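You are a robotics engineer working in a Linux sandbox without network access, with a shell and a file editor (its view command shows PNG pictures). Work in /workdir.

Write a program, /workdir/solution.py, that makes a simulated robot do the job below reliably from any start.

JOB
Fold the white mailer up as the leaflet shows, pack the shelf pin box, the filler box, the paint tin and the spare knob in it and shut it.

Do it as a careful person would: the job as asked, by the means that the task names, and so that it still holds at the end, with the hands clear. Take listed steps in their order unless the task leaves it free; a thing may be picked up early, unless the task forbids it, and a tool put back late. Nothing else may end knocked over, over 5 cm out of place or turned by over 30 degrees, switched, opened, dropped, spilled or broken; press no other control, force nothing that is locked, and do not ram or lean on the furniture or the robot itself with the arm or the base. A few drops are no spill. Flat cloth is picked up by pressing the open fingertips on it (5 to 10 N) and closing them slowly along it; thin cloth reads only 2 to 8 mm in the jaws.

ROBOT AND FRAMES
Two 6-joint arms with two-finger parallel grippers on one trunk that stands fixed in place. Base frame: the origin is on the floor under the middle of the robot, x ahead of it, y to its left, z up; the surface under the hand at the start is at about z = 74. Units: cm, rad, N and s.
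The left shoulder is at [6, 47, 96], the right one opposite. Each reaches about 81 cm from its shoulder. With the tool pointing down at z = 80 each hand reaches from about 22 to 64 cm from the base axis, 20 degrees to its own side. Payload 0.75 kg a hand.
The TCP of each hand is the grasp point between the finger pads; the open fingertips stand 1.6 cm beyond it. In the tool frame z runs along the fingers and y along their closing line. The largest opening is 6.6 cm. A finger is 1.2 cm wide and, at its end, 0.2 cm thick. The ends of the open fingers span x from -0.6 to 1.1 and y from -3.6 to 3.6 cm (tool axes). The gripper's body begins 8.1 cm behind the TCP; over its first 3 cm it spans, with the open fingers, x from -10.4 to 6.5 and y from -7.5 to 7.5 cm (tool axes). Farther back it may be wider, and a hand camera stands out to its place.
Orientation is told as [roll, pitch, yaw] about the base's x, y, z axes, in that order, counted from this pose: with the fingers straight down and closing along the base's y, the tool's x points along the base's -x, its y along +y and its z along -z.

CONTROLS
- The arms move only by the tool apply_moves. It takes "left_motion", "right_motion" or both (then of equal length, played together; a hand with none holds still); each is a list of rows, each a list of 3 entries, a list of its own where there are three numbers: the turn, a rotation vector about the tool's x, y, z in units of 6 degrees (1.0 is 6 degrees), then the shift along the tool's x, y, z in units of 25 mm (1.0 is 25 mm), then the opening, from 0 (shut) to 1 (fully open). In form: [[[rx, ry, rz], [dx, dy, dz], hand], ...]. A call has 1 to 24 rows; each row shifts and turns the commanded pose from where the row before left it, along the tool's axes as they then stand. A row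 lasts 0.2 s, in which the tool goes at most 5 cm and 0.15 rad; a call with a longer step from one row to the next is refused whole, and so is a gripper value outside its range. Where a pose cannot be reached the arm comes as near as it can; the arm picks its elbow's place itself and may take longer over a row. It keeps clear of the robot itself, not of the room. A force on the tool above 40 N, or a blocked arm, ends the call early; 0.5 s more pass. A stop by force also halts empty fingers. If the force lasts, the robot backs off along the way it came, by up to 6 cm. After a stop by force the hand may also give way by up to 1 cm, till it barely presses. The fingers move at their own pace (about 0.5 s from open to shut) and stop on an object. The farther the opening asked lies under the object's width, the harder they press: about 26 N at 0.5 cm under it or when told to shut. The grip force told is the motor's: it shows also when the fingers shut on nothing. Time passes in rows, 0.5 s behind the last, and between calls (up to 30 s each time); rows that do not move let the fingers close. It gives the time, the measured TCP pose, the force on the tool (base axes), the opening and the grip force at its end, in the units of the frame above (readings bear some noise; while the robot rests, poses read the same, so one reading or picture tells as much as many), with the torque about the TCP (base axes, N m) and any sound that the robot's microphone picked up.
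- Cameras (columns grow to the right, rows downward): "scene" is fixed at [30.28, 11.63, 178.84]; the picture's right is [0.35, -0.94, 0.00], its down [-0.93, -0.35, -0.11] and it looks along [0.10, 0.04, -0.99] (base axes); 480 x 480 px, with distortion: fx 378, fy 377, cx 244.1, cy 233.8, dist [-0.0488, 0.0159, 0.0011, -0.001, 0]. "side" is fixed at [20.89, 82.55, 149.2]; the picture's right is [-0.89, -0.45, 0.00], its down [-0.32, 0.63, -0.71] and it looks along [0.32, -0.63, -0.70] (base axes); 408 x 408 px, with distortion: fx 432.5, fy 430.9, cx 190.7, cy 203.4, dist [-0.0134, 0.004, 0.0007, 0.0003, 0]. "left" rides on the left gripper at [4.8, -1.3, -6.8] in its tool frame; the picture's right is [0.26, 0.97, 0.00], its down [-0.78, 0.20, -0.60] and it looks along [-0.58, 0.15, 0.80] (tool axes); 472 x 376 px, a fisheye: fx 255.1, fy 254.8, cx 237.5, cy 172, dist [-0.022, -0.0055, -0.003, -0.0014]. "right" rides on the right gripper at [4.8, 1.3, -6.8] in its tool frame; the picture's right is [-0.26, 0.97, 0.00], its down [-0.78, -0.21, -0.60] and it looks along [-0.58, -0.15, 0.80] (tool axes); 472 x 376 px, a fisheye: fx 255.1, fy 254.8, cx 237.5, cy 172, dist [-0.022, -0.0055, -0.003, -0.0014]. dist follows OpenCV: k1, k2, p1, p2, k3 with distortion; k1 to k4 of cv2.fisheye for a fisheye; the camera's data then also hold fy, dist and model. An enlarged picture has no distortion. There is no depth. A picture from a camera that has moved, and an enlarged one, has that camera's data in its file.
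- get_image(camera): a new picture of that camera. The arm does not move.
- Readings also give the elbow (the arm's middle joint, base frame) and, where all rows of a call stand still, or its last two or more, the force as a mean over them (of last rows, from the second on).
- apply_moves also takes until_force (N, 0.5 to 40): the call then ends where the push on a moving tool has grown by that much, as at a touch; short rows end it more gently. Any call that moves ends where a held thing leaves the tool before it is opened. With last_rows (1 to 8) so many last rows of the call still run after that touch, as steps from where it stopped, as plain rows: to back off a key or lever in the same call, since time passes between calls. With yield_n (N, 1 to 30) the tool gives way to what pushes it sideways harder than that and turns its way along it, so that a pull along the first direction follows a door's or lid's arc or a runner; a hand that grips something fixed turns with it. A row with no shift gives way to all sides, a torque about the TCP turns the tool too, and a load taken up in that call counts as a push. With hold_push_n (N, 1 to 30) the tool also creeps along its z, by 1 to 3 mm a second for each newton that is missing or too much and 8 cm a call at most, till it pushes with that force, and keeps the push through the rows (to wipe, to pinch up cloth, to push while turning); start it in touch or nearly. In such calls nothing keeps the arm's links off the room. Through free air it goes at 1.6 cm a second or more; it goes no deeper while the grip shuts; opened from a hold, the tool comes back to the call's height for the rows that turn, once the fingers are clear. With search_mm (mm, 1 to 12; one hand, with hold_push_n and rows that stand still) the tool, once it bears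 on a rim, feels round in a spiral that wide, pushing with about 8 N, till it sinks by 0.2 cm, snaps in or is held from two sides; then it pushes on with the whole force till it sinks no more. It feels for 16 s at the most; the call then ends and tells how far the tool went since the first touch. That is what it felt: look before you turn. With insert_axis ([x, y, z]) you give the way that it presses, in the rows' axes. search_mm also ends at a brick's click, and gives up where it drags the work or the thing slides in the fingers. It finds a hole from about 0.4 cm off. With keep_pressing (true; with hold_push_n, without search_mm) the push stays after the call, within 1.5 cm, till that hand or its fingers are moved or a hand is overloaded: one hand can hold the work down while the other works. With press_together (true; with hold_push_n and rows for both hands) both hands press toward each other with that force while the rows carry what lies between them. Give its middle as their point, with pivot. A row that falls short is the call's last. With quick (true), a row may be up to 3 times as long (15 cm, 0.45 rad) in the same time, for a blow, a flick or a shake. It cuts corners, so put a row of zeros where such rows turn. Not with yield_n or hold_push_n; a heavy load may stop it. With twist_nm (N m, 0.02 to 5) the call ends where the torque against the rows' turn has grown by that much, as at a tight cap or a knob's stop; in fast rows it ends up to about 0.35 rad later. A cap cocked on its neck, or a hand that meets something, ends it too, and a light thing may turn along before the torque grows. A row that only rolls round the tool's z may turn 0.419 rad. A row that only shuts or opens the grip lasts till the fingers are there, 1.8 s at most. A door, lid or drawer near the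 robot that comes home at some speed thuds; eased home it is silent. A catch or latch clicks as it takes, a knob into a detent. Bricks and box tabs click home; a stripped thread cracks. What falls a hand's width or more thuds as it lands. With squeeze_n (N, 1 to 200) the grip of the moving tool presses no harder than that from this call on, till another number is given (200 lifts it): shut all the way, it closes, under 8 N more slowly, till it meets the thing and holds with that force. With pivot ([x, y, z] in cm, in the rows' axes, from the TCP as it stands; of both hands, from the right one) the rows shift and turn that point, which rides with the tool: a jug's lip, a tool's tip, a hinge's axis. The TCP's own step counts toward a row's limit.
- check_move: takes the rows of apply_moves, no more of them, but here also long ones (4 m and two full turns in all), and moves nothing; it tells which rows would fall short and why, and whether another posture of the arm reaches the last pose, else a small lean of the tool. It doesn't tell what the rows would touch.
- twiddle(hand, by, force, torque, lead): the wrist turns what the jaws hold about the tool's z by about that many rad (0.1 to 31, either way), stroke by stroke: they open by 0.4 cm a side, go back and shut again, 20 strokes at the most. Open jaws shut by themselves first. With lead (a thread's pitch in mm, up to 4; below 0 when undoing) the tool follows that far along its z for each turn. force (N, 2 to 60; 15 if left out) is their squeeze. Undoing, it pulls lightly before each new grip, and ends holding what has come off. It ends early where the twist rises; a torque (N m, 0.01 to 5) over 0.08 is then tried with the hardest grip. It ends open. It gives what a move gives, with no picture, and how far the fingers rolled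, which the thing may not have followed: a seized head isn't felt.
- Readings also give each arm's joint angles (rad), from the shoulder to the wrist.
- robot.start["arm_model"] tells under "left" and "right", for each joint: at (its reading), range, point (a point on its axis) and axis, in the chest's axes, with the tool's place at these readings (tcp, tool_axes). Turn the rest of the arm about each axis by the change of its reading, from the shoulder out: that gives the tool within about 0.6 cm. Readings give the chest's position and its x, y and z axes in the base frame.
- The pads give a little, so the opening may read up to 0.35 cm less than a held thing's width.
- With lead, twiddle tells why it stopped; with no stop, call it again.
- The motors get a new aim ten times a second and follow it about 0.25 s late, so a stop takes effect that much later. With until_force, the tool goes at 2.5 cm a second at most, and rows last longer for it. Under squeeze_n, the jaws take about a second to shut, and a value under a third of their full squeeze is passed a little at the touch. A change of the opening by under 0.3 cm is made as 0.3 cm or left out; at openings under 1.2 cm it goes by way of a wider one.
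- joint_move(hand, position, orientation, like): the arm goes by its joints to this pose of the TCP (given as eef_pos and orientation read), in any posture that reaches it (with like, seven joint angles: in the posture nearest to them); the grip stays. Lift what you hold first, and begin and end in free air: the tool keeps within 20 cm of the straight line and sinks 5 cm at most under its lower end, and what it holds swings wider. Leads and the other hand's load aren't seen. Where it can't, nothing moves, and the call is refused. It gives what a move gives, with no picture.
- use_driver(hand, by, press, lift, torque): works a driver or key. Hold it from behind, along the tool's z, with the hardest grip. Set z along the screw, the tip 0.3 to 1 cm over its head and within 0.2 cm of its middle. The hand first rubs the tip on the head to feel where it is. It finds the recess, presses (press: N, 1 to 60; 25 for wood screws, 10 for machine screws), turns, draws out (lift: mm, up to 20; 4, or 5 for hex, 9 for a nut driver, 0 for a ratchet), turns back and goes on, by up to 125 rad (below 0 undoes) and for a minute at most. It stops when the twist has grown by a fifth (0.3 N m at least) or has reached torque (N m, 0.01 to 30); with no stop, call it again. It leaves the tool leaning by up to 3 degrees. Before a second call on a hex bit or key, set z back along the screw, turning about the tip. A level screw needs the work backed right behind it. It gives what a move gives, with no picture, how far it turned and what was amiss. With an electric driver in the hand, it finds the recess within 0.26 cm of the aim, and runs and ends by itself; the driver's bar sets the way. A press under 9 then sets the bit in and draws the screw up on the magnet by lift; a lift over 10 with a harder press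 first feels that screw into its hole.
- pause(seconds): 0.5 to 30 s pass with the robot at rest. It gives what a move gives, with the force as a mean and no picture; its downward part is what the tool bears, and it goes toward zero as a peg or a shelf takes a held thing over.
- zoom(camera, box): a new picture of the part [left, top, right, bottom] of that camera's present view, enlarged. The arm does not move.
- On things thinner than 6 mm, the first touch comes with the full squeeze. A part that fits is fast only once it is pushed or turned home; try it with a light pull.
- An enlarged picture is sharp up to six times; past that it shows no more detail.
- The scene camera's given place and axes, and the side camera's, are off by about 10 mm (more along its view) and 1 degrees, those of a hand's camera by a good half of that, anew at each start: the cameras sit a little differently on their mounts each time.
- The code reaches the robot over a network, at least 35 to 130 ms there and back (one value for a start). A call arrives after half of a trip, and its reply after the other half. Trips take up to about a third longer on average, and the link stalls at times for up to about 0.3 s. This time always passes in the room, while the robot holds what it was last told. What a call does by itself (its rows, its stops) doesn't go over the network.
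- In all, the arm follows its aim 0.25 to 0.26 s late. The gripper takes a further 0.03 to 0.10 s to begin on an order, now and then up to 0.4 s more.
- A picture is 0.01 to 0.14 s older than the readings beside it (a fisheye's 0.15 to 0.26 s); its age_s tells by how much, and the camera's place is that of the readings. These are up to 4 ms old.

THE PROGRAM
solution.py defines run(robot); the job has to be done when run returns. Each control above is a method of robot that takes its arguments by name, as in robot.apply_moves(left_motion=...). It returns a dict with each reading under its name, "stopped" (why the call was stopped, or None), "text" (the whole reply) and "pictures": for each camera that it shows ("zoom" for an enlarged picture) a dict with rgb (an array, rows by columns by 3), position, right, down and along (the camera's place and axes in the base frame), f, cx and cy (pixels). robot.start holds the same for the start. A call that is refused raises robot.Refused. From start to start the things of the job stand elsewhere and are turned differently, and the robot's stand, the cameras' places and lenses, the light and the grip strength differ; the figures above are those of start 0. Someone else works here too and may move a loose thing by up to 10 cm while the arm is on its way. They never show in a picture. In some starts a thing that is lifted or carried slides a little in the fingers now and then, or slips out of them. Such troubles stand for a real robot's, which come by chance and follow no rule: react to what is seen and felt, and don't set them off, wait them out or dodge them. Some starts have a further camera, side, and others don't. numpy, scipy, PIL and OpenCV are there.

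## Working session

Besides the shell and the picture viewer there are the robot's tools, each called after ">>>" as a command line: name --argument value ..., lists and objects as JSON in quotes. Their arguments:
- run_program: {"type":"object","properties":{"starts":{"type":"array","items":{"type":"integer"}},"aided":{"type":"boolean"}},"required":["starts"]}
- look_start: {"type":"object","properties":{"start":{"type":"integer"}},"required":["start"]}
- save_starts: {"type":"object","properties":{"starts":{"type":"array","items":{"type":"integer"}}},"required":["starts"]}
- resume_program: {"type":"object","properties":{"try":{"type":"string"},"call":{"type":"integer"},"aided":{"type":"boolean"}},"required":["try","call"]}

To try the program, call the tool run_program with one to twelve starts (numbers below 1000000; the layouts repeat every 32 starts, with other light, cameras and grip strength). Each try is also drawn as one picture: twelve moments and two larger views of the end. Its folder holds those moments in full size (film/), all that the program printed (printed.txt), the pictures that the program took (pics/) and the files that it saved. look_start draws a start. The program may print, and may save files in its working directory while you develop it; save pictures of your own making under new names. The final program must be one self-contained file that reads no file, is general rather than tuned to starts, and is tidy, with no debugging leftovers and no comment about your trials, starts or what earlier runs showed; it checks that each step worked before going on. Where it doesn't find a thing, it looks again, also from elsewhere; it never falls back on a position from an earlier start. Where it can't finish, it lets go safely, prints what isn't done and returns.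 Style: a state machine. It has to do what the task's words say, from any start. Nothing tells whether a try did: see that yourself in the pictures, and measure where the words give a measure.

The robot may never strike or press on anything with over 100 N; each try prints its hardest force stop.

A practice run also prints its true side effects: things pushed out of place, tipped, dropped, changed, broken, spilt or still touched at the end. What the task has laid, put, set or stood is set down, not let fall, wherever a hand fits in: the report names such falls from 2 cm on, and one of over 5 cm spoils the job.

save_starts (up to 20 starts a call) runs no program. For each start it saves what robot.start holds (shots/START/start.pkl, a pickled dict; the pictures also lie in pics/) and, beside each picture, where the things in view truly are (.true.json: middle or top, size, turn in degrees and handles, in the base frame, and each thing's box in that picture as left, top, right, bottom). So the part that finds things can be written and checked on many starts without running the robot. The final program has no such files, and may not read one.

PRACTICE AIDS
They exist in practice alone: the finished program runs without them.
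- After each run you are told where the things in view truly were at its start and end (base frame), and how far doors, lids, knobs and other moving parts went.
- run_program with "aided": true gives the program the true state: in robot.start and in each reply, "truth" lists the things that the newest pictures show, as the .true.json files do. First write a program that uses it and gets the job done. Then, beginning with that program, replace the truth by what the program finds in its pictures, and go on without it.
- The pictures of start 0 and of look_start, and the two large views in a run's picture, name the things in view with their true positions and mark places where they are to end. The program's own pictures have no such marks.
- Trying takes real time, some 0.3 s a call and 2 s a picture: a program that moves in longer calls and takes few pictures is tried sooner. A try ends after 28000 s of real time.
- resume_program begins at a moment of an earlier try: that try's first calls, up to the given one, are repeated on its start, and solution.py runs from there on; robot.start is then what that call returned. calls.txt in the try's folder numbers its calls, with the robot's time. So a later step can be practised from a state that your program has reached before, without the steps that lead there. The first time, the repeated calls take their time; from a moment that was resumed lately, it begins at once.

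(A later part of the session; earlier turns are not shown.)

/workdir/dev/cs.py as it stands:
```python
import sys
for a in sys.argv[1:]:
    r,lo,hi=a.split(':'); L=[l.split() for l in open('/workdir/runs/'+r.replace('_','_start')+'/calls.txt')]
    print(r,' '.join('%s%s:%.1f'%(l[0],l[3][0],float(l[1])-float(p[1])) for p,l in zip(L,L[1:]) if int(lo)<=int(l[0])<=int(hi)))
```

```bash
cd /workdir && sed -n 140,215p runs/095_start124/log.txt | cut -c1-220; ls runs/095_start124/pics | wc -l; cat dev/pp.py; cat dev/hook.py
```

```text
  look367l  0.60/77 est [39.9 21.7] -90 feL=95~30 TRUE [39.7, 21.9, 74.1] -90 feL=90 beL=88? oL=19?
  look370l  0.70/202 est [39.9 21.6] -90  TRUE [39.7, 21.9, 74.1] -90 feL=90 beL=88 oL=19
  look373r  0.71/141 est [39.9 21.7] -90  TRUE [39.7, 21.9, 74.1] -90 feL=90 beL=88? oL=19?
  held@381 gap 4.27 Fz 12 TRUE [39.8, 21.9, 74.2] -90 feL=90? beL=88? oL=19?
  look383l  0.72/185 est [39.9 21.7] -90  TRUE [39.8, 21.8, 74.2] -90 feL=90? beL=88? oL=19?
  risen@387 gap 0.00 Fz 2 TRUE [39.7, 21.8, 74.1] -90 feL=90 beL=88? oL=90 tL=9 iL=7
  roll 90/90@390 gap 2.75 Fz 6 TRUE [39.7, 21.8, 74.1] -90 feL=90 beL=90 oL=90 tL=99 iL=52
  squeezed@394 gap 0.84 Fz 1 TRUE [39.6, 21.7, 74.1] -89 feL=90 beL=90 oL=90 tL=78 iL=102
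  SOUND 396 heard: click, click
  pushed@397 gap 0.89 Fz 32 TRUE [39.6, 21.7, 74.1] -89 feL=90 beL=90 oL=90 tL=81 iL=100
  look405l  0.71/190 est [39.4 21.5] -87  TRUE [39.1, 21.5, 74.1] -87 
STATE close_sides t=716 n=405 cpu=46 wall=829
STATE pack_things t=716 n=405 cpu=46 wall=829
  items409r  | paint e0.10 [ 0.4 -0.3  0. ] | spare e0.09 [ 0.5 -0.3  0. ] | filler e0.13 [ 0.5 -0.1 -0. ] | pin e0.19 [ 0.3 -0.1 -0.1]
STATE pack_things t=721 n=409 cpu=47 wall=834
  items414l  | paint e0.09 [ 0.4 -0.2  0.1]
  taken@418 gap 3.32 Fz 3 TRUE [39.1, 21.5, 74.1] -87 
  look424l  0.69/82 est [39.2 21.2] -86  TRUE [39.1, 21.5, 74.1] -87 
  put@428 gap 4.13 Fz -0 TRUE [39.1, 21.5, 74.1] -87 
STATE pack_things t=758 n=429 cpu=49 wall=866
  items433l  | spare e0.08 [ 0.7  0.  -0.1]
  taken@438 gap 2.89 Fz 7 TRUE [39.1, 21.5, 74.1] -87 
  look443l  0.71/151 est [39.4 21.4] -87  TRUE [39.1, 21.5, 74.1] -87 
  put@447 gap 3.67 Fz -0 TRUE [39.1, 21.5, 74.1] -87 
STATE pack_things t=784 n=448 cpu=51 wall=894
  items453r  | filler e0.04 [ 0.2 -0.1 -0. ]
  taken@458 gap 2.32 Fz 2 TRUE [39.1, 21.5, 74.1] -87 
  put@465 gap 3.13 Fz -1 TRUE [39.1, 21.5, 74.1] -87 
STATE pack_things t=811 n=466 cpu=52 wall=917
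  items471l  | filler e0.06 [0.1 0.  0. ]
  taken@475 gap 2.43 Fz 2 TRUE [39.1, 21.5, 74.1] -87 
  look481l  0.69/107 est [39.2 21.3] -87  TRUE [39.1, 21.5, 74.1] -87 
  put@485 gap 3.21 Fz 2 TRUE [39.1, 21.5, 74.1] -87 
STATE pack_things t=845 n=486 cpu=53 wall=948
  items491r  | pin e0.06 [ 0.5  0.  -0.1]
Trouble while packing the things: the shelf pin box is not between the fingers
   at take < pack < pack_things < step Trouble
  trouble@497 gap 6.56 Fz -4 TRUE [39.1, 21.5, 74.1] -87 
STATE pack_things t=866 n=497 cpu=54 wall=967
  look504l  0.71/182 est [39.5 21.5] -86  TRUE [39.1, 21.5, 74.1] -87 
  items508r  | shelf pin box NONE
  items511r  | shelf pin box NONE
  items514r  | shelf pin box NONE
  items518l  | shelf pin box NONE
  items521l  | shelf pin box NONE
  items526r  | shelf pin box NONE
  items529r  | shelf pin box NONE
  items532r  | shelf pin box NONE
  items536l  | shelf pin box NONE
  items540l  | shelf pin box NONE
  items545l  | shelf pin box NONE
  items549l  | shelf pin box NONE
  items553r  | shelf pin box NONE
  items556r  | shelf pin box NONE
  items559r  | shelf pin box NONE
Trouble while packing the things: the shelf pin box is not in sight
   at seek < pack < pack_things < step Trouble
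  trouble@560 gap 6.56 Fz 3 TRUE [39.1, 21.5, 74.1] -87 
STATE pack_things t=950 n=560 cpu=60 wall=1039
  look564l  0.71/177 est [39.4 21.5] -86  TRUE [39.1, 21.5, 74.1] -87 
  items568r  | shelf pin box NONE
  items571r  | shelf pin box NONE
  items574r  | shelf pin box NONE
  items580l  | shelf pin box NONE
  items583l  | shelf pin box NONE
  items589r  | shelf pin box NONE
  items592r  | shelf pin box NONE
  items595r  | shelf pin box NONE
  items599l  | shelf pin box NONE
  items603l  | shelf pin box NONE
  items607l  | shelf pin box NONE
  items611l  | shelf pin box NONE
  items615r  | shelf pin box NONE
  items618r  | shelf pin box NONE
  items621r  | shelf pin box NONE
Trouble while packing the things: the shelf pin box is not in sight
550
# usage: pp.py RUN_S name name ... [size]
import sys,glob,cv2,numpy as np
a=sys.argv[2:]; size=int(a.pop()[1:]) if a[-1][0]=='s' else 300; ims=[]
for n in a:
    f=glob.glob('/workdir/runs/%s/pics/%03d_*.png'%(sys.argv[1].replace('_','_start'),int(n)))[0]; im=cv2.imread(f); im=cv2.resize(im,(size,size*376//472),interpolation=cv2.INTER_AREA); cv2.putText(im,f.split('/')[-1][:-4],(3,14),0,.5,(0,0,255),1); ims.append(im)
w=min(len(ims),1200//size); ims+=[ims[0]*0]*(-len(ims)%w)
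cv2.imwrite('/workdir/tmp/pk.png',np.vstack([np.hstack(ims[i:i+w]) for i in range(0,len(ims),w)]))


# ======== dev hook
import pickle, os
np.set_printoptions(precision=2,suppress=True,linewidth=200)
TN={'front':'front wall','back':'back wall','lid':'lid','tuck':'tuck flap'}
for s_,w_ in(('L','left'),('R','right')):
    TN.update({'front ear '+s_:w_+' front ear','back ear '+s_:w_+' back ear','wing '+s_:w_+' lid wing','outer '+s_:w_+' outer wall','top '+s_:w_+' wall top','inner '+s_:w_+' inner wall'})
SN={k:''.join(w[0] for w in k.split()) if ' ' in k else k[0].upper() for k in TN}
_print=print; LOG=open('log.txt','w')
BASE_=globals().get('BASE',0)
def print(*a,**k): _print(*a,**k,file=LOG,flush=True)
OPT=dict(truth=False,looks=False,snap=True,say=True)
class Spy:
    def __init__(s,r):
        s.r=r; s.start=r.start; s.Refused=r.Refused; s.truth={}; s.fresh=set(); s.t=0; s.n=0; s.fake=getattr(r,'fake',0) is True; s.take(r.start)
        if 'left_eef_pos' not in s.start: s.start=s.pause(seconds=.5)
    def take(s,r):
        s.t=r.get('time',s.t)
        if 'right_torque' in r: s.last=r
        if r.get('truth'): s.fresh={t['name'] for t in r['truth']}
        for t in r.get('truth',[]): s.truth[t['name']]=t
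        for w in r.get('text','').splitlines() if 'left_torque' in r and not s.fake else ():
            if w.strip() and not re.match(r'time:|left_|right_|chest|heard|.*joints allow|stops so far|.*\.png',w): print('  TEXT',s.n,w[:260])
        if OPT.get('calls') and 'left_torque' in r: print('  call',s.n,r['time'],r['left_joint angles'],r['left_wrist_force'])
        for w in re.findall(r'(?im)^.*(?:sound|click|heard|thud).*$',r.get('text','')): print('  SOUND',s.n,w[:150])
        return r
    def __getattr__(s,k):
        def f(**a): s.n+=1; return s.take(getattr(s.r,k)(**a))
        return f
    def angles(s): return {k:s.truth['white mailer '+v]['now'] for k,v in TN.items() if 'white mailer '+v in s.truth}
    def spot(s): t=s.truth['white mailer']; return np.array([*t['centre'][:2],t['yaw']*DEG])
    def say(s):
        if 'white mailer' not in s.truth: return ''
        t=s.truth['white mailer']
        return 'TRUE %s %.0f%s '%(t['centre'],t['yaw'],' tilt %d'%t['tilt'] if t['tilt'] else '')+' '.join('%s=%.0f%s'%(SN[k],v,'' if 'white mailer '+TN[k] in s.fresh else '?') for k,v in s.angles().items() if abs(v)>1.5 and not(JOB and k in JOB[0].box.locked and 78<v<102))
IMS=[]
def keep(im,tag=''):
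    im=cv2.resize(np.ascontiguousarray(im[...,::-1]),(300,int(300*im.shape[0]/im.shape[1])),interpolation=cv2.INTER_AREA); im=np.vstack([im,np.zeros((300-im.shape[0],300,3),np.uint8)])
    cv2.putText(im,'%d %s'%(len(IMS),tag),(3,14),0,.5,(0,0,255),1); IMS.append(im); k=(len(IMS)-1)//16; L=IMS[16*k:]
    cv2.imwrite('m%s.png'%(k or ''),np.vstack([np.hstack((L+[L[0]*0]*3)[i:i+4]) for i in range(0,len(L),4)]))
def drawn(P,f):
    im=P['rgb'].copy()
    for u,g in zip(f['pixels'],f['good']) if f else (): cv2.circle(im,tuple(int(v+.5) for v in u),1,(0,200,0) if g>.2 else (255,0,0),-1)
    return im
_fit,_look=Tracker.search,Tracker.look
def fit_(s,arm,P):
    s.was=s.frame; f=_fit(s,arm,P); s.last=(P,f); a=f['fitter'] if f else EdgeFit(P,*s.prior(arm,s.hand(arm))); s.args=dict(picture=P,camera=a.camera,pivot=a.pivot,angles=dict(a.angles),spread=a.spread); return f
DUMP=open('looks.pkl','wb')
FZ=np.random.default_rng(int(os.environ['FUZZ'])) if os.environ.get('FUZZ') else None
def fuzz(s,r):
    j=JOB[0]; s.x[:3]+=np.minimum(s.slide,[1,1,.1])*.6*FZ.normal(size=3); r.r.pried=FZ.uniform(20,30)
    for k,v in s.angles.items():
        if s.doubt[k]>8 and v!=12 and k not in s.locked and not(k=='lid' and v>80): s.angles[k]=v+FZ.normal()*2-6*(k in('front','back') and v==41)
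    if FZ.random()<.012 and not j.holding and r.n>20 and traceback.extract_stack()[-3].name=='look':
        for _ in range(50):
            a=FZ.uniform(0,7); t=s.spot+np.r_[np.array([np.cos(a),np.sin(a)])*FZ.uniform(4,10),FZ.normal()*.2]
            if j.room.margin(s.angles,on_table(t))>-1: s.x[:3]=t; print('MOVED',t/[1,1,DEG]); LIMIT['troubles']+=1; raise Unseen('moved')
def look_(s,arm,*a):
    r=arm.robot
    if r.fake and FZ: fuzz(s,r)
    if r.fake: s.slide=np.zeros(3); s.outcomes=[]; s.doubt=dict.fromkeys(s.doubt,1); s.angles={k:(r.r.pried if v==12 else v) for k,v in s.angles.items()}; return True
    ok=_look(s,arm,*a); P,f=s.last
    T={k:v for k,v in r.angles().items() if 'white mailer '+TN[k] in r.fresh}
    if OPT['looks'] or not ok or any(abs(s.angles[k]-v)>8 and s.doubt[k]<3 and k not in s.locked for k,v in T.items()): keep(drawn(P,f),'look %d'%r.n)
    if OPT['say'] or not ok: print('  look%d%s %s %.2f/%d est %s %.0f'%(r.n,arm.side[0],'' if ok else 'FAIL',f['share'] if f else 0,f['good'].sum() if f else 0,s.x[:2].round(1),wrap(s.x[2])/DEG),' '.join('%s=%.0f~%.0f'%(SN[k],v,s.doubt[k]) for k,v in s.angles.items() if k not in s.locked and (abs(v-T.get(k,v))>3 if T else abs(v)>1.5)),r.say())
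    rec=dict(s.args,truth=T,n=r.n,side=arm.side,frame=s.was,spot=r.spot() if 'white mailer' in r.fresh else None)
    pickle.dump(rec,DUMP); DUMP.flush(); save()
    return ok
Tracker.search,Tracker.look=fit_,look_
def rt(j,tag,side='right'):
    r=j.robot; a=j.arms[side]; a.read({**r.last,'text':''}); T=j.box.hand(a)
    print('  ',tag,side[0],'at',T[:3,3].round(2),'tilt %.1f'%(T[2,1]/DEG),'cmd',(wrap(a.q-inverse(side,a.command,a.wrist))/DEG).round(1),'F',a.force.round(),'M',j.box.frame[:3,:3].T@r.last[side+'_torque'])
def note(s,tag,cam='side',half=60,arm=None,at=(0,0,3),snap=True):
    r=s.robot; arm=arm or s.left
    if r.fake: return
    if OPT['snap'] and snap:
        P=r.start['pictures'].get(cam) if 'pictures' in r.start else None
        P=s.cams.get(cam) or s.cams['scene']; cam=cam if cam in s.cams else 'scene'
        u,v=np.clip(project(P,camera_pose(P),(arm.pose()[:3,3]*.6+apply(s.box.frame,[at])[0]*.4)[None])[0],half,P['rgb'].shape[0]-half)
        keep(r.zoom(camera=cam,box=[int(x) for x in(u-half,v-half,u+half,v+half)])['pictures']['zoom']['rgb'],tag)
    else: r.get_image(camera=arm.side)
    print('  %s@%d gap %.2f Fz %.0f'%(tag,r.n,arm.gap,arm.force[2]),r.say()); save()
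Hands.note=note
_drag=Hands.drag
_press=Closer.press
def press_(s,stroke): _press(s,stroke); print('   TOPS',{k:v for k,v in s.robot.angles().items() if k[:3]=='top'},stroke.poses[2,:3,3],stroke.poses[2,:3,2])
Closer.press=press_
def drag_(s,handle,back,cell,start):
    print('drag by',handle.name,'to',SPOTS[cell]/[1,1,DEG]); _drag(s,handle,back,cell,start)
Hands.drag=drag_
_spot=Packer.spot_items; NP=[0]
def spot_(s,arm,items,near):
    r=s.robot
    if r.fake:
        for it in items:
            if it.frame is None: t=r.truth[it.name]; it.frame=shift(z=.4)@on_table([*t['centre'][:2],t['yaw']*DEG])
        return items
    P=arm.picture(); arm.picture=lambda:P; out=_spot(s,arm,items,near); del arm.picture; im=P['rgb'].copy(); txt=''
    pickle.dump(dict(picture=P,camera=arm.pose()@arm.mount,mount=arm.mount,near=near,n=r.n,truth={k:r.truth[k] for k in r.fresh}),open('items.pkl','ab'))
    for it in items:
        t=r.truth.get(it.name)
        if it in out:
            cv2.polylines(im,[cv2.convexHull(project(P,arm.pose()@arm.mount,apply(it.frame,it.outline())).astype(np.int32))],True,(255,255,0),1)
            txt+=' | %s e%.2f %s%s'%(it.name.split()[-2],it.error,(it.frame[:3,3]-([*t['centre'][:2],t['foot_top_z'][0]] if t else 0)).round(1),' LYING'*(it.size!=it.sizes[0]))
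        else: txt+=' | %s NONE'%it.name
    keep(im,'items %d'%r.n); print('  items%d%s'%(r.n,arm.side[0]),txt); save(); return out
Packer.spot_items=spot_
JOB=[]; SAVED=open('states.pkl','wb'); ROOMS=[]
def save():
    if not JOB or JOB[0].room is None: return
    j=JOB[0]; drop=lambda o,*k:{a:b for a,b in o.__dict__.items() if a not in k}
    if j.room is not None and not(ROOMS and ROOMS[-1] is j.room): ROOMS.append(j.room); pickle.dump(('room',j.room.__dict__),SAVED)
    pickle.dump((j.robot.n,dict(j=drop(j,'robot','arms','left','right','box','room','cams','items','carried','upset'),items=[drop(i,'colours') for i in j.items],box=drop(j.box,'arms','last','args'),arms={k:drop(a,'robot','picture','sample','partner') for k,a in j.arms.items()},
        cams={k:{**c,'rgb':np.zeros(c['rgb'].shape[:2]+(0,))} for k,c in j.cams.items()},truth=j.robot.truth)),SAVED); SAVED.flush()
def begin(robot,cls):
    r=Spy(robot)
    if r.fake: Item.fits=Knob.fits=lambda s,g:True
    j=cls(r); j.cams={}; JOB.append(j)
    if 'STATE' in globals():
        import zlib,base64; room,S=pickle.loads(zlib.decompress(base64.b64decode(STATE)))
        j.__dict__.update(S['j']); j.box.__dict__.update(S['box']); j.cams=S['cams']; r.truth=S['truth']; j.room=Room.__new__(Room); j.room.__dict__.update(room); j.room.taken=j.room.free_above<=0
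        for i,d in zip(j.items,S.get('items',[])): i.__dict__.update({k:v for k,v in d.items() if k!='slot'})
        for k,a in j.arms.items():
            a.__dict__.update(S['arms'][k]); a.sample=a.picture()
            if r.fake: r.r.p[k]=apply(a.command,[-TIP])[0]; r.r.R[k]=a.command[:3,:3]; r.r.st[k+'_joint angles']=list(np.insert(a.q,2,0))
        print('restored',r.say()); return j
    j.cams={c:p for c,p in r.start['pictures'].items() if c in('side','scene')}
    return j
import time,traceback
_step=Job.step; LIMIT=dict(troubles=int(os.environ.get('TROUBLES',8)),stop=None)
def step_(s):
    print('STATE',s.state,'t=%.0f n=%d cpu=%.0f wall=%.0f'%(s.robot.t,s.robot.n,time.process_time(),time.time()-T0)); save()
    if s.state==LIMIT['stop']: raise SystemExit
    _step(s)
    if s.upset:
        print('   at',' < '.join('%s'%f.name for f in traceback.extract_tb(s.upset.__traceback__)[::-1][:7]),type(s.upset).__name__); s.note('trouble'); save(); LIMIT['troubles']-=1
        if LIMIT['troubles']<0: raise GiveUp('dev limit')
Job.step=step_; T0=time.time()
_reach=Hands.reach
def reach_(s,arm,stroke): print(' stroke',getattr(stroke,'name',''),{SN[k]:round(v) for k,v in stroke.rest.items()},'w%d m%.2f'%(stroke.wrist,s.margin(arm,stroke,s.box.frame))); _reach(s,arm,stroke)
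Hands.reach=reach_
_survey=Hands.survey
def survey_(j,*a):
    r=j.robot
    if not r.fake: print(' survey'); return _survey(j,*a)
    if j.room is None:
        if j.setbacks<int(os.environ.get('BLIND',0)) or FZ and FZ.random()<.2: raise Trouble('moved out of sight')
        P=j.cams['scene']; v=TopView(P,camera_pose(P)); flat=dict.fromkeys(NAMES[1:],0.); t=r.r.home; sp=v.find(v.only(v.white),faces(flat),t,6,t[2]+np.arange(-5,6,5)*DEG)[0]
        j.room=Room(TopView(P,shift(*(t-sp)[:2])@camera_pose(P)),t,flat); j.box.x[:3]=r.spot()
        if FZ:
            j.room.front+=FZ.normal()*.7; j.room.place_tray(j.room.tray+FZ.normal(size=3)*[.5,.5,.03])
            for _ in range(200*(FZ.random()<.7)):
                t=FZ.uniform([34,19,-np.pi],[51,45,np.pi]); p=apply(on_table(t),card(flat))
                if j.room.margin(flat,on_table(t))>0 and p[:,0].min()>j.room.front+1: j.box.x[:3]=t; break
            print('HOME',j.box.spot/[1,1,DEG])
    j.park(j.right); j.overview(j.left)
Hands.survey=survey_
```

```bash
cd /workdir && cat src/80_job.py; cat src/78_lid.py
```

```text
# ---------------------------------------------------------------- the job

class GiveUp(Exception):
    """A part of the job has been tried often enough."""


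class Job(Closer):
    """The state machine. A state makes one stroke at a time, and names the next state once its part is seen to be done."""

    PARTS = {'prepare': 'getting ready', 'find': 'finding the mailer', 'stand_walls': 'standing the front and back walls up',
             'turn_ears': 'turning the ears in', 'close_sides': 'closing the sides', 'pack_things': 'packing the things',
             'fold_wings': "folding the lid's wings", 'fold_tuck': 'folding the tuck flap', 'shut_lid': 'shutting the lid',
             'press_sides': 'pressing the sides home'}

    def __init__(self, robot):
        super().__init__(robot)
        self.state, self.upset = 'prepare', None
        self.tries = collections.Counter()
        self.folded = set()

    def attempt(self, what, most):
        self.tries[what] += 1
        if self.tries[what] > most:
            raise GiveUp('too many tries (%s)' % what)

    def unfolded(self, names, least, most_tries):
        """The first of these creases that has not yet been seen at the least angle; late tries are judged more mildly."""
        for name in names:
            late = self.tries[name] >= most_tries - 1
            if self.box.angles[name] > least - 6 * late and (late or self.box.doubt[name] < 7.5):
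                self.folded.add(name)
            if name not in self.folded:
                self.attempt(name, most_tries)
                return name
        return None

    def sprung(self, names, least):
        """Those of the creases that are now under the least angle, and so have to be folded again."""
        sprung = {name for name in names if self.box.angles[name] < least}
        self.folded -= sprung
        return sprung

    def sides(self):
        """The mailer's sides, that toward the left arm first."""
        return 'RL' if np.sin(self.box.spot[2]) > 0 else 'LR'

    # the states

    def prepare(self):
        for arm in self.arms.values():
            arm.calibrate()
        return 'find'

    def find(self):
        self.survey(np.array([46, 28]), 32 + 10 * self.setbacks, np.arange(-180, 180, 5) * DEG)
        return 'stand_walls'

    def stand_walls(self):
        angles, wall = self.box.angles, self.unfolded(['front', 'back'], 73, 13)
        if wall is None:
            return 'turn_ears'
        ears = [wall + ' ear ' + n for n in SIGN]
        ear = max(ears, key=angles.get)
        strokes = self.wall_strokes(angles, wall, ear[-1])
        if angles[wall] > 30:
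            self.bend(self.choose(strokes))
        elif angles[ear] > RAISED and (self.handles(angles) or any(self.possible(self.fitting(strokes), self.box.frame, .08))):
            self.bend(self.choose(strokes, lambda: [self.wall_strokes({**angles, wall: 38, ear: 31}, wall, ear[-1])]))
        else:
            self.pry(self.best_pry(ears))
        return 'stand_walls'

    def turn_ears(self):
        angles = self.box.angles
        ear = self.unfolded([wall + ' ear ' + n for n in self.sides() for wall in ('back', 'front')], 73, 5)
        if ear is None:
            return 'close_sides'
        n = ear[-1]

        def later():
            groups = [self.ear_strokes({**angles, ear: 88}, 'front', n)] if ear.startswith('back') else []
            if 'front ear ' + OPPOSITE[n] in self.folded:
                groups += [self.tilt_strokes({**angles, **dict.fromkeys(EARS, 88)}, side) for side in SIGN]
            return groups
        self.sweep(self.choose(self.ear_strokes(angles, PANELS[ear].parent, n), later))
        return 'turn_ears'

    def close_sides(self):
        angles = self.box.angles
        n = next((n for n in self.sides() if 'outer ' + n not in self.box.locked), None)
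        if n is None:
            return 'pack_things'
        outer, top, inner = (angles[name] for name in side_names(n))
        if outer > 80 and top + inner > 150:
            self.box.lock(closed_side(n))
            return 'close_sides'
        if self.sprung(EARS, 62):
            return 'turn_ears'
        self.sprung(['outer ' + n], 15)
        flat = self.unfolded(['outer ' + n, 'outer ' + OPPOSITE[n]], 15, 5)
        if flat:
            self.bend(self.choose(self.tilt_strokes(angles, flat[-1]), lambda: [self.tilt_strokes(angles, OPPOSITE[flat[-1]])]), 0)
        else:
            self.attempt('side ' + n, 5)
            self.roll(self.choose((self.reroll_strokes if top > 25 else self.roll_strokes)(angles, n)))
        return 'close_sides'

    def pack_things(self):
        item = next((item for item in self.items if not item.packed), None)
        if item is None:
            return 'fold_wings'
        self.attempt(item.name, 16)
        self.pack(item)
        return 'pack_things'

    def fold_wings(self):
        angles, wing = self.box.angles, self.unfolded(['wing ' + n for n in self.sides()], 88, 5)
        if wing is None:
            return 'fold_tuck'
        if angles[wing] < 15:
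            self.bend(self.choose(self.crease_strokes(angles, wing[-1]), lambda: [self.wing_strokes({**angles, wing: 33}, wing[-1])]), 0)
            return 'fold_wings'
        ready = {**angles, wing: 95}
        last = 'wing ' + OPPOSITE[wing[-1]] in self.folded
        self.sweep(self.choose(self.wing_strokes(angles, wing[-1], 161 if angles[wing] < 70 else 170),
                               lambda: [self.tuck_strokes(ready), self.shut_strokes({**ready, 'tuck': 60})] if last else []))
        return 'fold_wings'

    def fold_tuck(self):
        angles = self.box.angles
        if not self.unfolded(['tuck'], 42, 5):
            return 'shut_lid'
        shuts = self.shut_strokes({**angles, 'tuck': 60})
        self.choose(shuts, lambda: [self.tuck_strokes(angles)])    # a folded tuck leaves little room to drag the mailer by
        self.bend(self.choose(self.tuck_strokes(angles), lambda: [shuts], modest=True), 5)
        return 'fold_tuck'

    def shut_lid(self):
        if self.box.angles['lid'] < 30 and self.sprung(['wing L', 'wing R'], 76):
            return 'fold_wings'
        self.attempt('lid', 6)
        return 'press_sides' if self.shut(self.choose(self.shut_strokes(self.box.angles), modest=True)) else 'shut_lid'

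    def press_sides(self):
        """A side whose tabs have clicked in may still stand a little proud of the lid."""
        n = next((n for n in self.sides() if 'top ' + n not in self.folded), None)
        if n is None:
            self.check(self.left, 6)
            return None if self.box.angles['lid'] > 83 else 'shut_lid'
        strokes = self.fitting(self.ridge_strokes(self.box.angles, n))
        stroke = next(self.possible(strokes, self.box.frame, .02), None)
        if stroke:
            self.press(stroke)
        self.folded.add('top ' + n)
        return 'press_sides'

    # trouble

    def let_all_go(self):
        if self.carried:
            self.put_back()
        for arm in self.arms.values():
            if arm.reading[2, 3] < TABLE + 16 or arm.gripping:
                self.back_off(arm)

    def recover(self):
        """Frees the hands and finds the mailer and its folds anew, if need be with the scene camera."""
        box, was = self.box, self.box.spot.copy()
        self.let_all_go()
        if self.room is None or self.setbacks > 2:
            for arm in self.arms.values():
                self.park(arm)
        if self.room is not None:
            self.make_room(self.left)
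            try:
                self.check(self.left, 18, 3, 10)
            except Trouble:
                self.park(self.left)
                self.survey(box.spot, 22, box.spot[2] + np.arange(-60, 61, 5) * DEG * min(self.setbacks, 3))
        self.sure = isinstance(self.upset, Unseen) and np.linalg.norm((box.spot - was) * [1, 1, 15]) < 1.2
        self.upset = None

    def step(self):
        try:
            if self.upset:
                self.recover()
            self.state = getattr(self, self.state)()
            self.setbacks, self.sure = 0, False
        except GiveUp:
            raise
        except Exception as trouble:
            print('Trouble while %s: %s' % (self.PARTS[self.state], trouble))
            self.upset, self.setbacks = trouble, self.setbacks + 1
            self.attempt(self.PARTS[self.state], 9)

    def run(self):
        try:
            while self.state:
                self.step()
            print('The mailer is folded, packed and shut.')
        except GiveUp as why:
            parts = list(self.PARTS)
            print('Giving up after %s. Not done: %s.' % (why, '; '.join(self.PARTS[part] for part in parts[parts.index(self.state):])))
        for last_step in [self.let_all_go] * bool(self.state) + [lambda: self.make_room(self.right), lambda: self.make_room(self.left)]:
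            try:
                last_step()
            except Exception as trouble:
                print('While drawing the hands back:', trouble)


def run(robot):
    Job(robot).run()


# ---------------------------------------------------------------- the lid

TUCKED = 68     # a lid that stays down so far has its tuck behind the front wall
CURLED = 130    # the tuck's angle on its way there


class Closer(Packer):

    def tuck_strokes(self, angles):
        lid, tuck = angles['lid'], angles['tuck']
        grips = [on_panel('tuck', (slant / 16, 24.2), slanted(1, 1, slant)) for slant in (0, -15, 15, -30, 30)]
        return self.bend_strokes(angles, 'tuck', grips, ['lid', 'tuck'], [(lid, tuck), (-9, 109)], [(lid, 66)], (lid, 62), 5)

    def crease_strokes(self, angles, n):
        """Breaks a wing's stiff crease in a pinch, which also keeps the mailer from turning under the holding hand."""
        wing, sx = 'wing ' + n, SIGN[n]
        grips = [on_panel(wing, (sx * (11 - slant / 60), 17.2 + slant / 110), slanted(sx, 1, slant)) for slant in (0, 15, 30, 45)]
        return self.bend_strokes(angles, wing, grips, [wing], [(angles[wing],), (62,)], [(34,)], (33,), 4.5, holds=self.holds(angles, n))

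    def wing_strokes(self, angles, n, top=161):
        """Pushes a wing round by its foot, where the lid gives least, until it lies almost on the lid."""
        wing, sx = 'wing ' + n, SIGN[n]
        path = through([wing, 'lid'], [(angles[wing], angles['lid']), (angles[wing] + 20, angles['lid'] + 5), (top, angles['lid'] - 5)], 9)
        shapes, turned = [{**angles, **step} for step in path], np.array([step[wing] for step in path])
        ways = [(first, last, roll) for first, last in (((45, 30), (50, -35)), ((60, 20), (55, -25))) for roll in (-90, -45, 0, 45, 90)]
        return [push_stroke(wing, (sx * 11.5, 16), shapes, turning(first, last, roll, sx, turned / top),
                            max((turned < 80).sum() - 1, 0), rest={wing: sprung_back(top - 5), 'lid': angles['lid']},
                            holds=self.holds(angles, n))
                for first, last, roll in ways]

    def fork(self, shape):
        """The lean, the gap and the place of the front finger of a hand that has the lid and its tuck between its fingertips."""
        moves = placed(shape)
        front, back = apply(moves[INDEX['tuck']], [(0, 25.4, 0)])[0], apply(moves[INDEX['lid']], [(0, 17.9, 0)])[0]
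        slope = np.arctan2(front[2] - back[2], back[1] - front[1])
        lean = min(slope, 25 * DEG)
        return lean, min(OPEN, np.linalg.norm(back - front) + slope - lean), front

    def shut_strokes(self, angles):
        """Curls the tuck in and brings it down behind the front wall; then the back finger alone presses the lid home."""
        lid = angles['lid']
        path = through(['lid', 'tuck'], [(lid, angles['tuck']), (np.clip(lid, 12, 48), 100), (np.clip(lid, 22, 48), CURLED), (74, CURLED)], 4)
        shapes = [{**angles, **step} for step in path]
        steps = [self.fork(shape) for shape in shapes]
        press = [(74, steps[-1][0] / DEG, steps[-1][1]), (75, -12, 4.4), (75, -2, OPEN), (90, 0, OPEN)]
        if lid > TUCKED:
            shapes, steps, press = [], [], [(65, 0, OPEN), (90, 0, OPEN)]
        pauses = [3, len(steps) // 2, len(steps) - 4, len(steps) + 1] if steps else []
        for step in through(['lid', 'lean', 'gap'], press, 4)[1:]:
            shapes.append({**angles, 'lid': step['lid'], 'tuck': 90 + (90 - step['lid']) * .65})
            back = apply(placed(shapes[-1])[INDEX['lid']], [(0, 17.9, 0)])[0]
            steps.append((step['lean'] * DEG, step['gap'], back - spin(0, -step['lean'] * DEG)[:, 1] * step['gap']))
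        strokes = []
        for aside, flip in itertools.product(np.array([0, -20, 20]) * DEG, (np.eye(4), FLIP)):
            poses = [pose(spin(0, -lean), front) @ pose(spin(1, aside) @ DOWN, (0, gap / 2, .5 * abs(aside))) @ flip for lean, gap, front in steps]
            strokes.append(Stroke([poses[0] @ shift(z=-4), *poses], [OPEN] + [step[1] for step in steps], [angles] + shapes,
                                  ('lid', 'tuck', 'front'), pauses=pauses))
        return strokes

    def back_up(self, stroke):
        """Sets the right hand's fingertips behind the back wall for the stroke, if they can get there."""
        arm, box = self.right, self.box
        stroke.holds = np.array([pose(leaning(lean, azimuth, roll), (0, 5.8, 4))
                                 for azimuth in (90, 65, 115) for lean in (55, 65, 45) for roll in (0, -90, 90)])
        T = self.best_hold(stroke, box.frame, 0)
        if T is None:
            stroke.holds = None
            return
        self.travel(self.left, box.frame @ stroke.poses[0], OPEN, stroke.wrist)
        self.travel(arm, box.frame @ shift(0, 5, 2) @ T, OPEN, 1)
        box.look(arm)
        self.holding = True
        self.trace(arm, [shift(0, 4, 2) @ T, T], 0, speed=1)

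    def shut(self, stroke):
        """Tells whether the finger went all the way down with the lid, and the lid is seen to stay there."""
        arm = self.left
        if 22 < self.box.angles['lid'] <= TUCKED:    # curling the tuck of a half-shut lid would push the mailer away
            self.back_up(stroke)
        self.reach(arm, stroke)
        self.undertake({'lid': 90, 'tuck': 88}, {'lid': 78, 'tuck': 99}, {'lid': 48, 'tuck': 58})
        for part in np.split(np.arange(len(stroke.poses)), stroke.pauses):
            arm.settle()
            self.trace(arm, stroke.poses[part], stroke.gaps[part], speed=.7, squeeze_n=8)
            self.note('shut %.0f/%.0f' % (stroke.shapes[part[-1]]['lid'], stroke.shapes[part[-1]]['tuck']))
        arm.follow([arm.aim] * 4, push=np.linspace(.25, 1, 4) * np.clip(26 - arm.force[2], 4, 18))
        self.note('pressed')
        home = self.box.hand(arm)[2, 3] < stroke.poses[-1, 2, 3] + .95
        arm.push = 0.
        arm.line(shift(z=8) @ arm.aimed_pose())
        self.release()
        self.check(arm, 6, hidden=['tuck'])
        return home and self.box.angles['lid'] > 85 and self.box.doubt['lid'] < 5

    def ridge_strokes(self, angles, n):
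        """Sets the ends of the shut fingers down across the inner edge of a closed side's top."""
        turns = [spin(0, along * DEG) @ spin(1, -SIGN[n] * inward * DEG) @ DOWN for along in (0, -20, 20) for inward in (8, 18, 30)]
        return [Stroke([shift(z=z) @ T for z in (5, 1, 0)], [OPEN, 0, 0], angles, ('lid', *side_names(n)))
                for R in turns for T in both_ways(pose(R, (SIGN[n] * 8.4, 0, 6.1)))]

    def press(self, stroke):
        arm = self.left
        self.reach(arm, stroke)
        self.trace(arm, stroke.poses[1:2], 0)
        arm.settle()
        self.trace(arm, stroke.poses[2:], push=13, speed=.3)
        self.note('ridge')
        arm.push = 0.
        self.trace(arm, stroke.poses[:1])
```

```bash
cd /workdir && python dev/cs.py 095_124:486:512 | cut -c1-220; cat dev/pc.py; python dev/pc.py 095_124 488 515 s400
```

```text
095_124 486a:1.6 487a:1.4 488a:5.1 489a:3.4 490p:1.0 491g:0.1 492a:1.7 493a:0.9 494a:1.2 495a:0.9 496a:5.4 497z:0.0 498a:1.3 499j:0.7 500a:1.4 501a:3.6 502a:2.9 503p:1.0 504g:0.1 505a:3.1 506a:3.4 507p:1.0 508g:0.1 509a:
# pictures by call number: pc.py RUN_S from to
import sys,glob,re,subprocess
d='/workdir/runs/'+sys.argv[1].replace('_','_start'); calls=[int(l.split()[0]) for l in open(d+'/calls.txt') if re.search('get_image|zoom',l)]
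pics=sorted(int(f.split('/')[-1].split('_')[0]) for f in glob.glob(d+'/pics/*.png') if '/000_' not in f)
L=[(c,p) for c,p in zip(calls,pics) if int(sys.argv[2])<=c<=int(sys.argv[3])]; print(L); subprocess.run(['python','/workdir/dev/pp.py',sys.argv[1]]+[str(p) for c,p in L]+sys.argv[4:])
[(491, 543), (497, 549), (504, 556), (508, 560), (511, 563), (514, 566)]
```

View /workdir/tmp/pk.png

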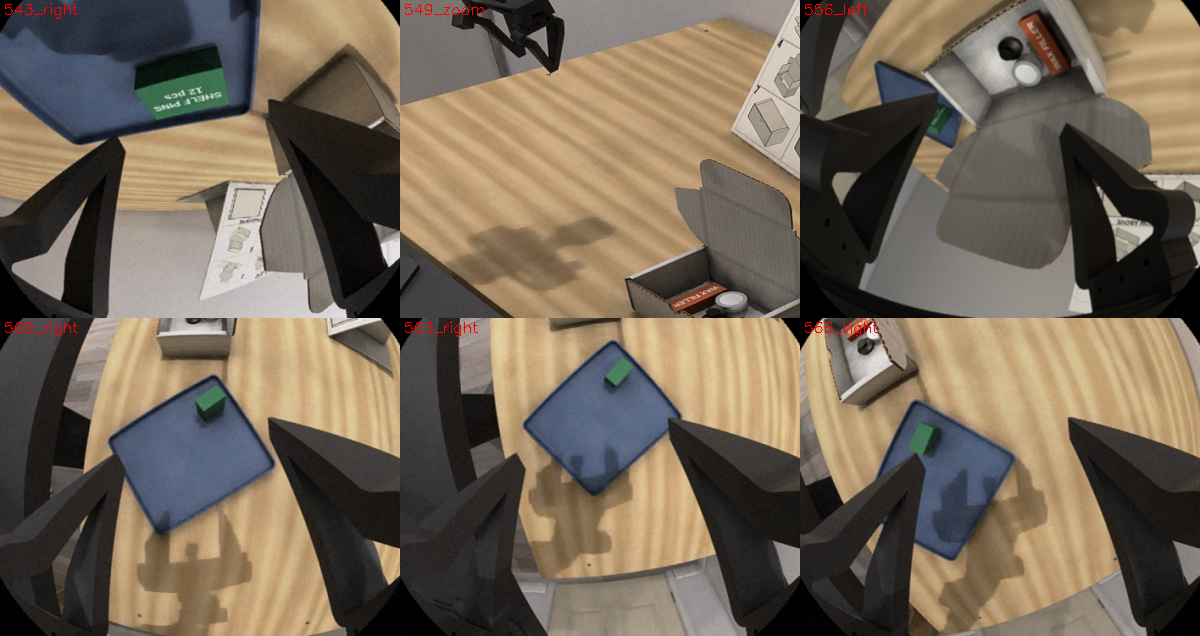

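```bash
cd /workdir && awk '$1>=488 && $1<=500' runs/095_start124/calls.txt | cut -c1-700; cat src/40_arm.py
```

```text
488 851.5 s apply_moves
489 854.9 s apply_moves
490 855.9 s pause
491 856.0 s get_image
492 857.7 s apply_moves
493 858.6 s apply_moves
494 859.8 s apply_moves
495 860.7 s apply_moves
496 866.1 s apply_moves
497 866.1 s zoom
498 867.4 s apply_moves
499 868.1 s joint_move
500 869.5 s apply_moves


# ---------------------------------------------------------------- driving an arm

STIFFNESS = np.array([43, 265, 227, 35, 100, 35])
BACKLASH = -np.array([.15, .07, .15, .3, .17, .38]) * DEG


class Trouble(Exception):
    """A step went wrong in a way that calls for letting go and looking again."""


class Unseen(Trouble):
    """A picture does not show the mailer as it was expected."""


def servo_lag(q, heading):
    """How far the joints rest from their command, by weight and by friction against their last heading."""
    hand = (spin(1, q[1] + q[2]) @ spin(2, q[3]) @ spin(1, q[4]))[0, 2]
    elbow = np.sin(q[1] + q[2]) + .35 * hand
    shoulder = elbow + 1.3 * np.sin(q[1] + CRANK)
    weight = np.array([0, 11.5 * shoulder, 16 * elbow - 4.5, 0, 4 * hand, 0])
    return 1e-3 * (weight - heading * np.array([5.2, 2 + 5.7 * shoulder, 6.5, 2, 1, 4]))


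class Arm:
    """Moves one arm by joint aims, leading the command by what the soft joints lag."""

    def __init__(self, robot, side):
        self.robot, self.side = robot, side
        self.offset = np.zeros(6)    # the joints' true angles less their readings
        self.trim = np.zeros(6)      # what the last picture showed beyond that
        self.bias = np.zeros(6)      # the lag that the model misses
        self.heading = np.zeros(6)
        self.push = 0.               # downward force, in N
        self.leaning = False         # keeps the big joints' friction lead as it is
        self.gripping = False
        self.seen = False
        self.adrift = True           # the command is only roughly known, as at the start or after a stop
        self.partner = None
        self.clicks = 0
        self.read(robot.start)
        self.command, self.aim, self.grip = self.reading, self.q.copy(), min(self.gap, OPEN)
        self.mount = self.sample = None

    def read(self, reply):
        R = Rotation.from_euler('xyz', reply[self.side + '_orientation']).as_matrix() @ DOWN
        self.reading = pose(R, reply[self.side + '_eef_pos'] + R @ TIP)
        self.wrist = 1 if reply[self.side + '_joint angles'][5] > 0 else -1
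        self.q = inverse(self.side, self.reading, self.wrist)
        self.gap = reply[self.side + '_opening']
        self.force, self.torque = (np.array(reply[self.side + name]) for name in ('_wrist_force', '_torque'))
        self.clicks += ''.join(re.findall(r'heard:.*', reply.get('text', ''))).count('click')

    def swing(self, q):
        """Goes by the joints, which also gives the arm a known command."""
        T = forward(self.side, q)
        angles = Rotation.from_matrix(T[:3, :3] @ DOWN).as_euler('xyz')
        reply = self.robot.joint_move(hand=self.side, position=apply(T, [-TIP])[0].tolist(), orientation=angles.tolist(),
                                      like=np.insert(q * JOINT_SENSE[self.side], 2, 0).tolist())
        self.read(reply)
        self.command, self.aim, self.heading, self.bias, self.adrift = T, self.q.copy(), np.zeros(6), np.zeros(6), False
        if reply['stopped']:
            self.halted(reply)
            raise Trouble(reply['stopped'])

    def halted(self, reply):
        """A stop sets the commands of both arms to where the hands are."""
        self.partner.read({**reply, 'text': ''})
        for arm in (self, self.partner):
            arm.command, arm.adrift = arm.reading, True

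    def relax(self):
        self.push, self.leaning, self.gripping = 0., False, False

    def resync(self):
        """Swings a little up or, if the arm is stretched, back."""
        step = EZ if self.q[2] > .7 else 2 * unit(SHOULDER[self.side] - self.reading[:3, 3])
        self.swing(inverse(self.side, shift(*step) @ self.reading, self.wrist))

    def cross(self, q, gap):
        """Goes to joint angles through free air, swinging where the wrist passes its straight position."""
        if q[4] * self.aim[4] < 0:
            near, far = (self.aim + (q - self.aim) * np.clip((s * STRAIGHT * self.wrist - self.aim[4]) / (q[4] - self.aim[4]), 0, 1)
                         for s in (1, -1))
            self.follow([near], gap, speed=4.5, turn=.14)
            self.swing(far)
        self.follow([q], gap, speed=4.5, turn=.14)

    def links(self):
        return self.q + BACKLASH * self.heading

    def pose(self):
        """Where the hand truly is, as well as is known."""
        return nudged(forward(self.side, self.links() + self.offset), self.trim)

    def aimed_pose(self):
        return nudged(forward(self.side, self.aim + self.offset), self.trim)

    def aim_for(self, T, wrist=None):
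        return inverse(self.side, nudged(T, -self.trim), wrist or self.wrist) - self.offset

    def learn_lag(self):
        self.bias += wrap(self.links() - self.aim)

    def settle(self):
        """Makes up for what the hand has come to rest off its aim; False if that is too much for free air."""
        miss = np.linalg.norm(gap_between(self.pose(), self.aimed_pose())[:3])
        if .35 < miss < 2:
            self.learn_lag()
            self.follow([self.aim] * 2)
        return miss < 2

    def level(self):
        """Rocks the pressing hand until both of its open fingers bear."""
        step, last = .9 * DEG, 0
        for _ in range(9):
            T = self.aimed_pose()
            axis = unit(np.cross(T[:3, 1], EZ))
            twist = self.torque @ axis
            step, last = step / (1 + (twist * last < 0)), twist
            aim = self.aim_for(about(T[:3, 3], axis * step * np.sign(twist)) @ T)
            if abs(twist) < .25 or joint_room(aim) < -.12:
                break
            self.follow([aim] * 2)

    def commanded(self, q, last):
        step = q - last
        step[:3] *= not self.leaning
        self.heading = np.clip(self.heading + step / .001, -1, 1)
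        lead = -BACKLASH * self.heading - servo_lag(q, self.heading) - self.bias
        return forward(self.side, q + lead - tip_jacobian(self.side, q)[2] * self.push / 100 / STIFFNESS)

    def follow(self, aims, gaps=None, push=None, speed=2., turn=.1, **options):
        """Goes through joint aims, at most speed (cm) and turn (rad) a row, with these jaw gaps and pushes."""
        gaps = np.broadcast_to(self.grip if gaps is None else gaps, len(aims))
        pushes = np.broadcast_to(self.push if push is None else push, len(aims))
        if joint_room(np.array(aims)).min() < min(-.17, joint_room(self.aim)):
            raise Trouble('a pose is out of reach')
        targets = []
        for q, gap, self.push in zip(aims, gaps, pushes):
            q0, gap0 = self.aim, self.grip
            way = forward(self.side, np.linspace(q0, q, 9))
            steps = np.array([gap_between(a, b) for a, b in zip(way, way[1:])])
            n = int(8 * max(np.linalg.norm(steps[:, :3], axis=1).max() / speed,
                            np.linalg.norm(steps[:, 3:], axis=1).max() / turn)) + 1
            for f in (np.arange(n) + 1) / n:
                target = self.commanded(q0 + f * (q - q0), self.aim)
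                self.aim, self.grip = q0 + f * (q - q0), gap0 + f * (gap - gap0)
                targets.append((target, self.grip))
        self.play(targets, options)

    def play(self, targets, options):
        """Sends commanded poses and gaps as rows; it goes on after card has left fingers that were not to hold it."""
        while targets:
            rows, done, command = [], [], self.command
            for k, (target, gap) in enumerate(targets):
                way = between(command, target, 4.6, .145)
                if len(rows) + len(way) > 24:
                    break
                for T in way:
                    step = shift(*TIP) @ inv(command) @ T @ shift(*-TIP)
                    rows.append([(rotvec(step[:3, :3]) / (6 * DEG)).tolist(), (step[:3, 3] / 2.5).tolist(),
                                 float(np.clip(gap / OPEN, 0, 1))])
                    command = T
                    done.append(k + 1)
            reply = self.robot.apply_moves(**{self.side + '_motion': rows}, **options)
            self.read(reply)
            self.command, why, row = command, reply['stopped'], len(rows)
            if why:
                self.halted(reply)
                if self.gripping or 'left the tool' not in why:
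                    self.relax()
                    self.aim = self.links()
                    raise Trouble(why)
                if self.partner.push:
                    self.partner.follow([self.partner.aim] * 2)
                row = min(row, int(next(iter(re.findall(r'row (\d+)', why)), row)))
            targets = targets[max(done[row - 1] - bool(why), 1):]

    def trace(self, poses, gaps=None, **options):
        """Goes through poses in the base frame."""
        self.follow(self.aim_for(np.array(poses)), gaps, **options)

    def line(self, T, gap=None, **options):
        way = between(self.aimed_pose(), T, options.get('speed', 2.) * .95, options.get('turn', .1) * .95)
        self.trace(way, np.linspace(self.grip, self.grip if gap is None else gap, len(way) + 1)[1:], **options)

    def jaws(self, gap, squeeze=200, rows=3):
        self.follow([self.aim] * rows, gap, squeeze_n=squeeze)

    def wait(self, seconds):
        self.read(self.robot.pause(seconds=seconds))

    def calibrate(self):
        self.resync()
        self.jaws(OPEN)
        self.sample = self.picture()
        self.mount = find_mount(self.sample, self.side, self.gap)

    def picture(self):
        """A picture is older than the readings, so the hand has to rest first."""
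        self.wait(.5)
        return self.robot.get_image(camera=self.side)['pictures'][self.side]

    def outline(self):
        return arm_outline(self.side, self.q + self.offset, self.gap)


# ---------------------------------------------------------------- keeping track of the mailer

LEAST_SHARE = .5    # of the edges that a picture should show


class Tracker:
    """Estimates the mailer's place and folds, and the arms' joint offsets, from the hand cameras."""

    def __init__(self, arms):
        self.arms = arms
        self.x = np.zeros(16)    # the mailer's x, y, yaw and height, then each arm's offsets
        self.P = np.diag(np.r_[1, 1, 1, .2, np.tile(np.array([.6, .6, .8, 1.5, 1.5, 1.5]) * DEG, 2)] ** 2)
        self.angles = dict.fromkeys(NAMES[1:], 0.)
        self.doubt = dict.fromkeys(NAMES[1:], .3)
        self.slide = np.zeros(3)
        self.outcomes = []    # the folds that the last stroke may have left
        self.locked = set()   # creases that the closed sides hold fast

    @property
    def spot(self):
        return self.x[:3]

    @property
    def frame(self):
        return shift(z=self.x[3]) @ on_table(self.x[:3])

    def disturb(self, cm, degrees, spot=None):
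        """The mailer may have slid and turned by about this much."""
        if spot is not None:
            self.x[:3] = spot
        self.slide = np.hypot(self.slide, [cm, cm, degrees * DEG])

    def expect(self, angles, doubt):
        for name in set(angles) - self.locked:
            narrow = name.startswith('top')    # no picture tells this crease from the next
            self.angles[name], self.doubt[name] = angles[name], min(doubt, 5.5) if narrow else doubt

    def lock(self, angles):
        self.expect(angles, 1)
        self.locked |= set(angles)

    def hand(self, arm):
        return inv(self.frame) @ arm.pose()

    def prior(self, arm, hand, folds=()):
        loose = np.r_[[.5] * 3, [1.3 * DEG] * 3] * (1 if arm.seen else 2)
        spread = np.r_[self.slide + 1e-3, loose, np.array(list(self.doubt.values())) * DEG]
        return hand @ arm.mount, hand[:3, 3], {**self.angles, **{name: folds[name] for name in set(folds) - self.locked}}, spread

    def fit(self, arm, picture):
        """The best fit over the possible outcomes; None if there is none."""
        fitters = [EdgeFit(picture, *self.prior(arm, self.hand(arm), folds)) for folds in self.outcomes or [{}]]
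        fits = [dict(fit, fitter=fitter, spot=self.spot.copy()) for fitter in fitters for fit in [fitter.solve()] if fit]
        return max(fits, key=lambda fit: fit['score'], default=None)

    def search(self, arm, picture):
        """The same, but a poor fit is tried again more freely; a mailer that may have moved far is sought by its silhouette."""
        spot, slide = self.spot.copy(), self.slide
        fits = [self.fit(arm, picture)]
        if slide[0] > 2:
            view = TopView(picture, arm.pose() @ arm.mount)
            self.x[:3], _ = view.find(view.only(view.white), faces(self.angles), spot, 12, spot[2] + np.arange(-24, 25, 4) * DEG)
        if slide[0] > 2 or slide[0] < 1 and fits[0] and fits[0]['share'] < LEAST_SHARE + .1:
            self.slide = np.array([1.2, 1.2, 4 * DEG])
            fits.append(self.fit(arm, picture))
            self.x[:3], self.slide = spot, slide
        return max(filter(None, fits), key=lambda fit: fit['score'], default=None)

    def look(self, arm, level=True):
        """Takes a picture with this hand and, if the mailer is recognised in it, updates everything."""
        fit = self.search(arm, arm.picture())
        if fit is None or fit['share'] < LEAST_SHARE:
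            return False
        if fit['good'].sum() < 15 or not level:    # a glimpse or a tipped mailer confirms a known place, but measures nothing
            return self.slide[0] < .8
        self.x[:3] = fit['spot']
        move, angles = fit['fitter'].state(fit['z'])
        for name, sd in zip(NAMES[1:], np.sqrt(np.diag(fit['covariance'])[9:]) / DEG):
            due, found = (fit[key][fit['owner'] == INDEX[name]].sum() for key in ('weight', 'good'))
            doubt = self.doubt[name]
            if due > 8 and found < .22 * due:    # the panel is not where it is thought to be
                angles[name], doubt = self.angles[name], min(30, max(1.3 * doubt, 6 + .3 * abs(self.angles[name])))
            elif sd < .5 * doubt:
                doubt = max(1.5 * sd, .3 + .01 * angles[name])
            self.expect({name: angles[name]}, doubt)
        unsure = [{name: angle for name, angle in folds.items() if self.doubt[name] > 5} for folds in self.outcomes]
        self.outcomes = [folds for folds in unsure if folds]
        hand = self.hand(arm)
        A = np.c_[np.array([[1, 0, 0, 0, 0, 0], [0, 1, 0, 0, 0, 0], [-hand[1, 3], hand[0, 3], 0, 0, 0, 1]]).T, np.eye(6)]
        self.update(arm, move @ hand, A @ fit['covariance'][:9, :9] @ A.T)
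        return True

    def update(self, arm, hand, noise):
        own = slice(4, 10) if arm.side == 'left' else slice(10, 16)

        def predicted(x):
            return inv(shift(z=x[3]) @ on_table(x[:3])) @ forward(arm.side, arm.links() + x[own])

        self.P[:3, :3] += np.diag(self.slide ** 2)
        now = predicted(self.x)
        H = np.stack([gap_between(now, predicted(self.x + e)) / 1e-5 for e in 1e-5 * np.eye(16)], 1)
        S = H @ self.P @ H.T + noise + np.diag(np.r_[[.2] * 3, [.5 * DEG] * 3] ** 2)
        gain = self.P @ H.T @ np.linalg.inv(S)
        self.x += gain @ gap_between(now, hand)
        self.P -= gain @ H @ self.P
        self.slide = np.zeros(3)
        self.arms['left'].offset, self.arms['right'].offset = self.x[4:10].copy(), self.x[10:].copy()
        arm.trim = gap_between(forward(arm.side, arm.links() + arm.offset), self.frame @ hand)
        arm.seen = True
```

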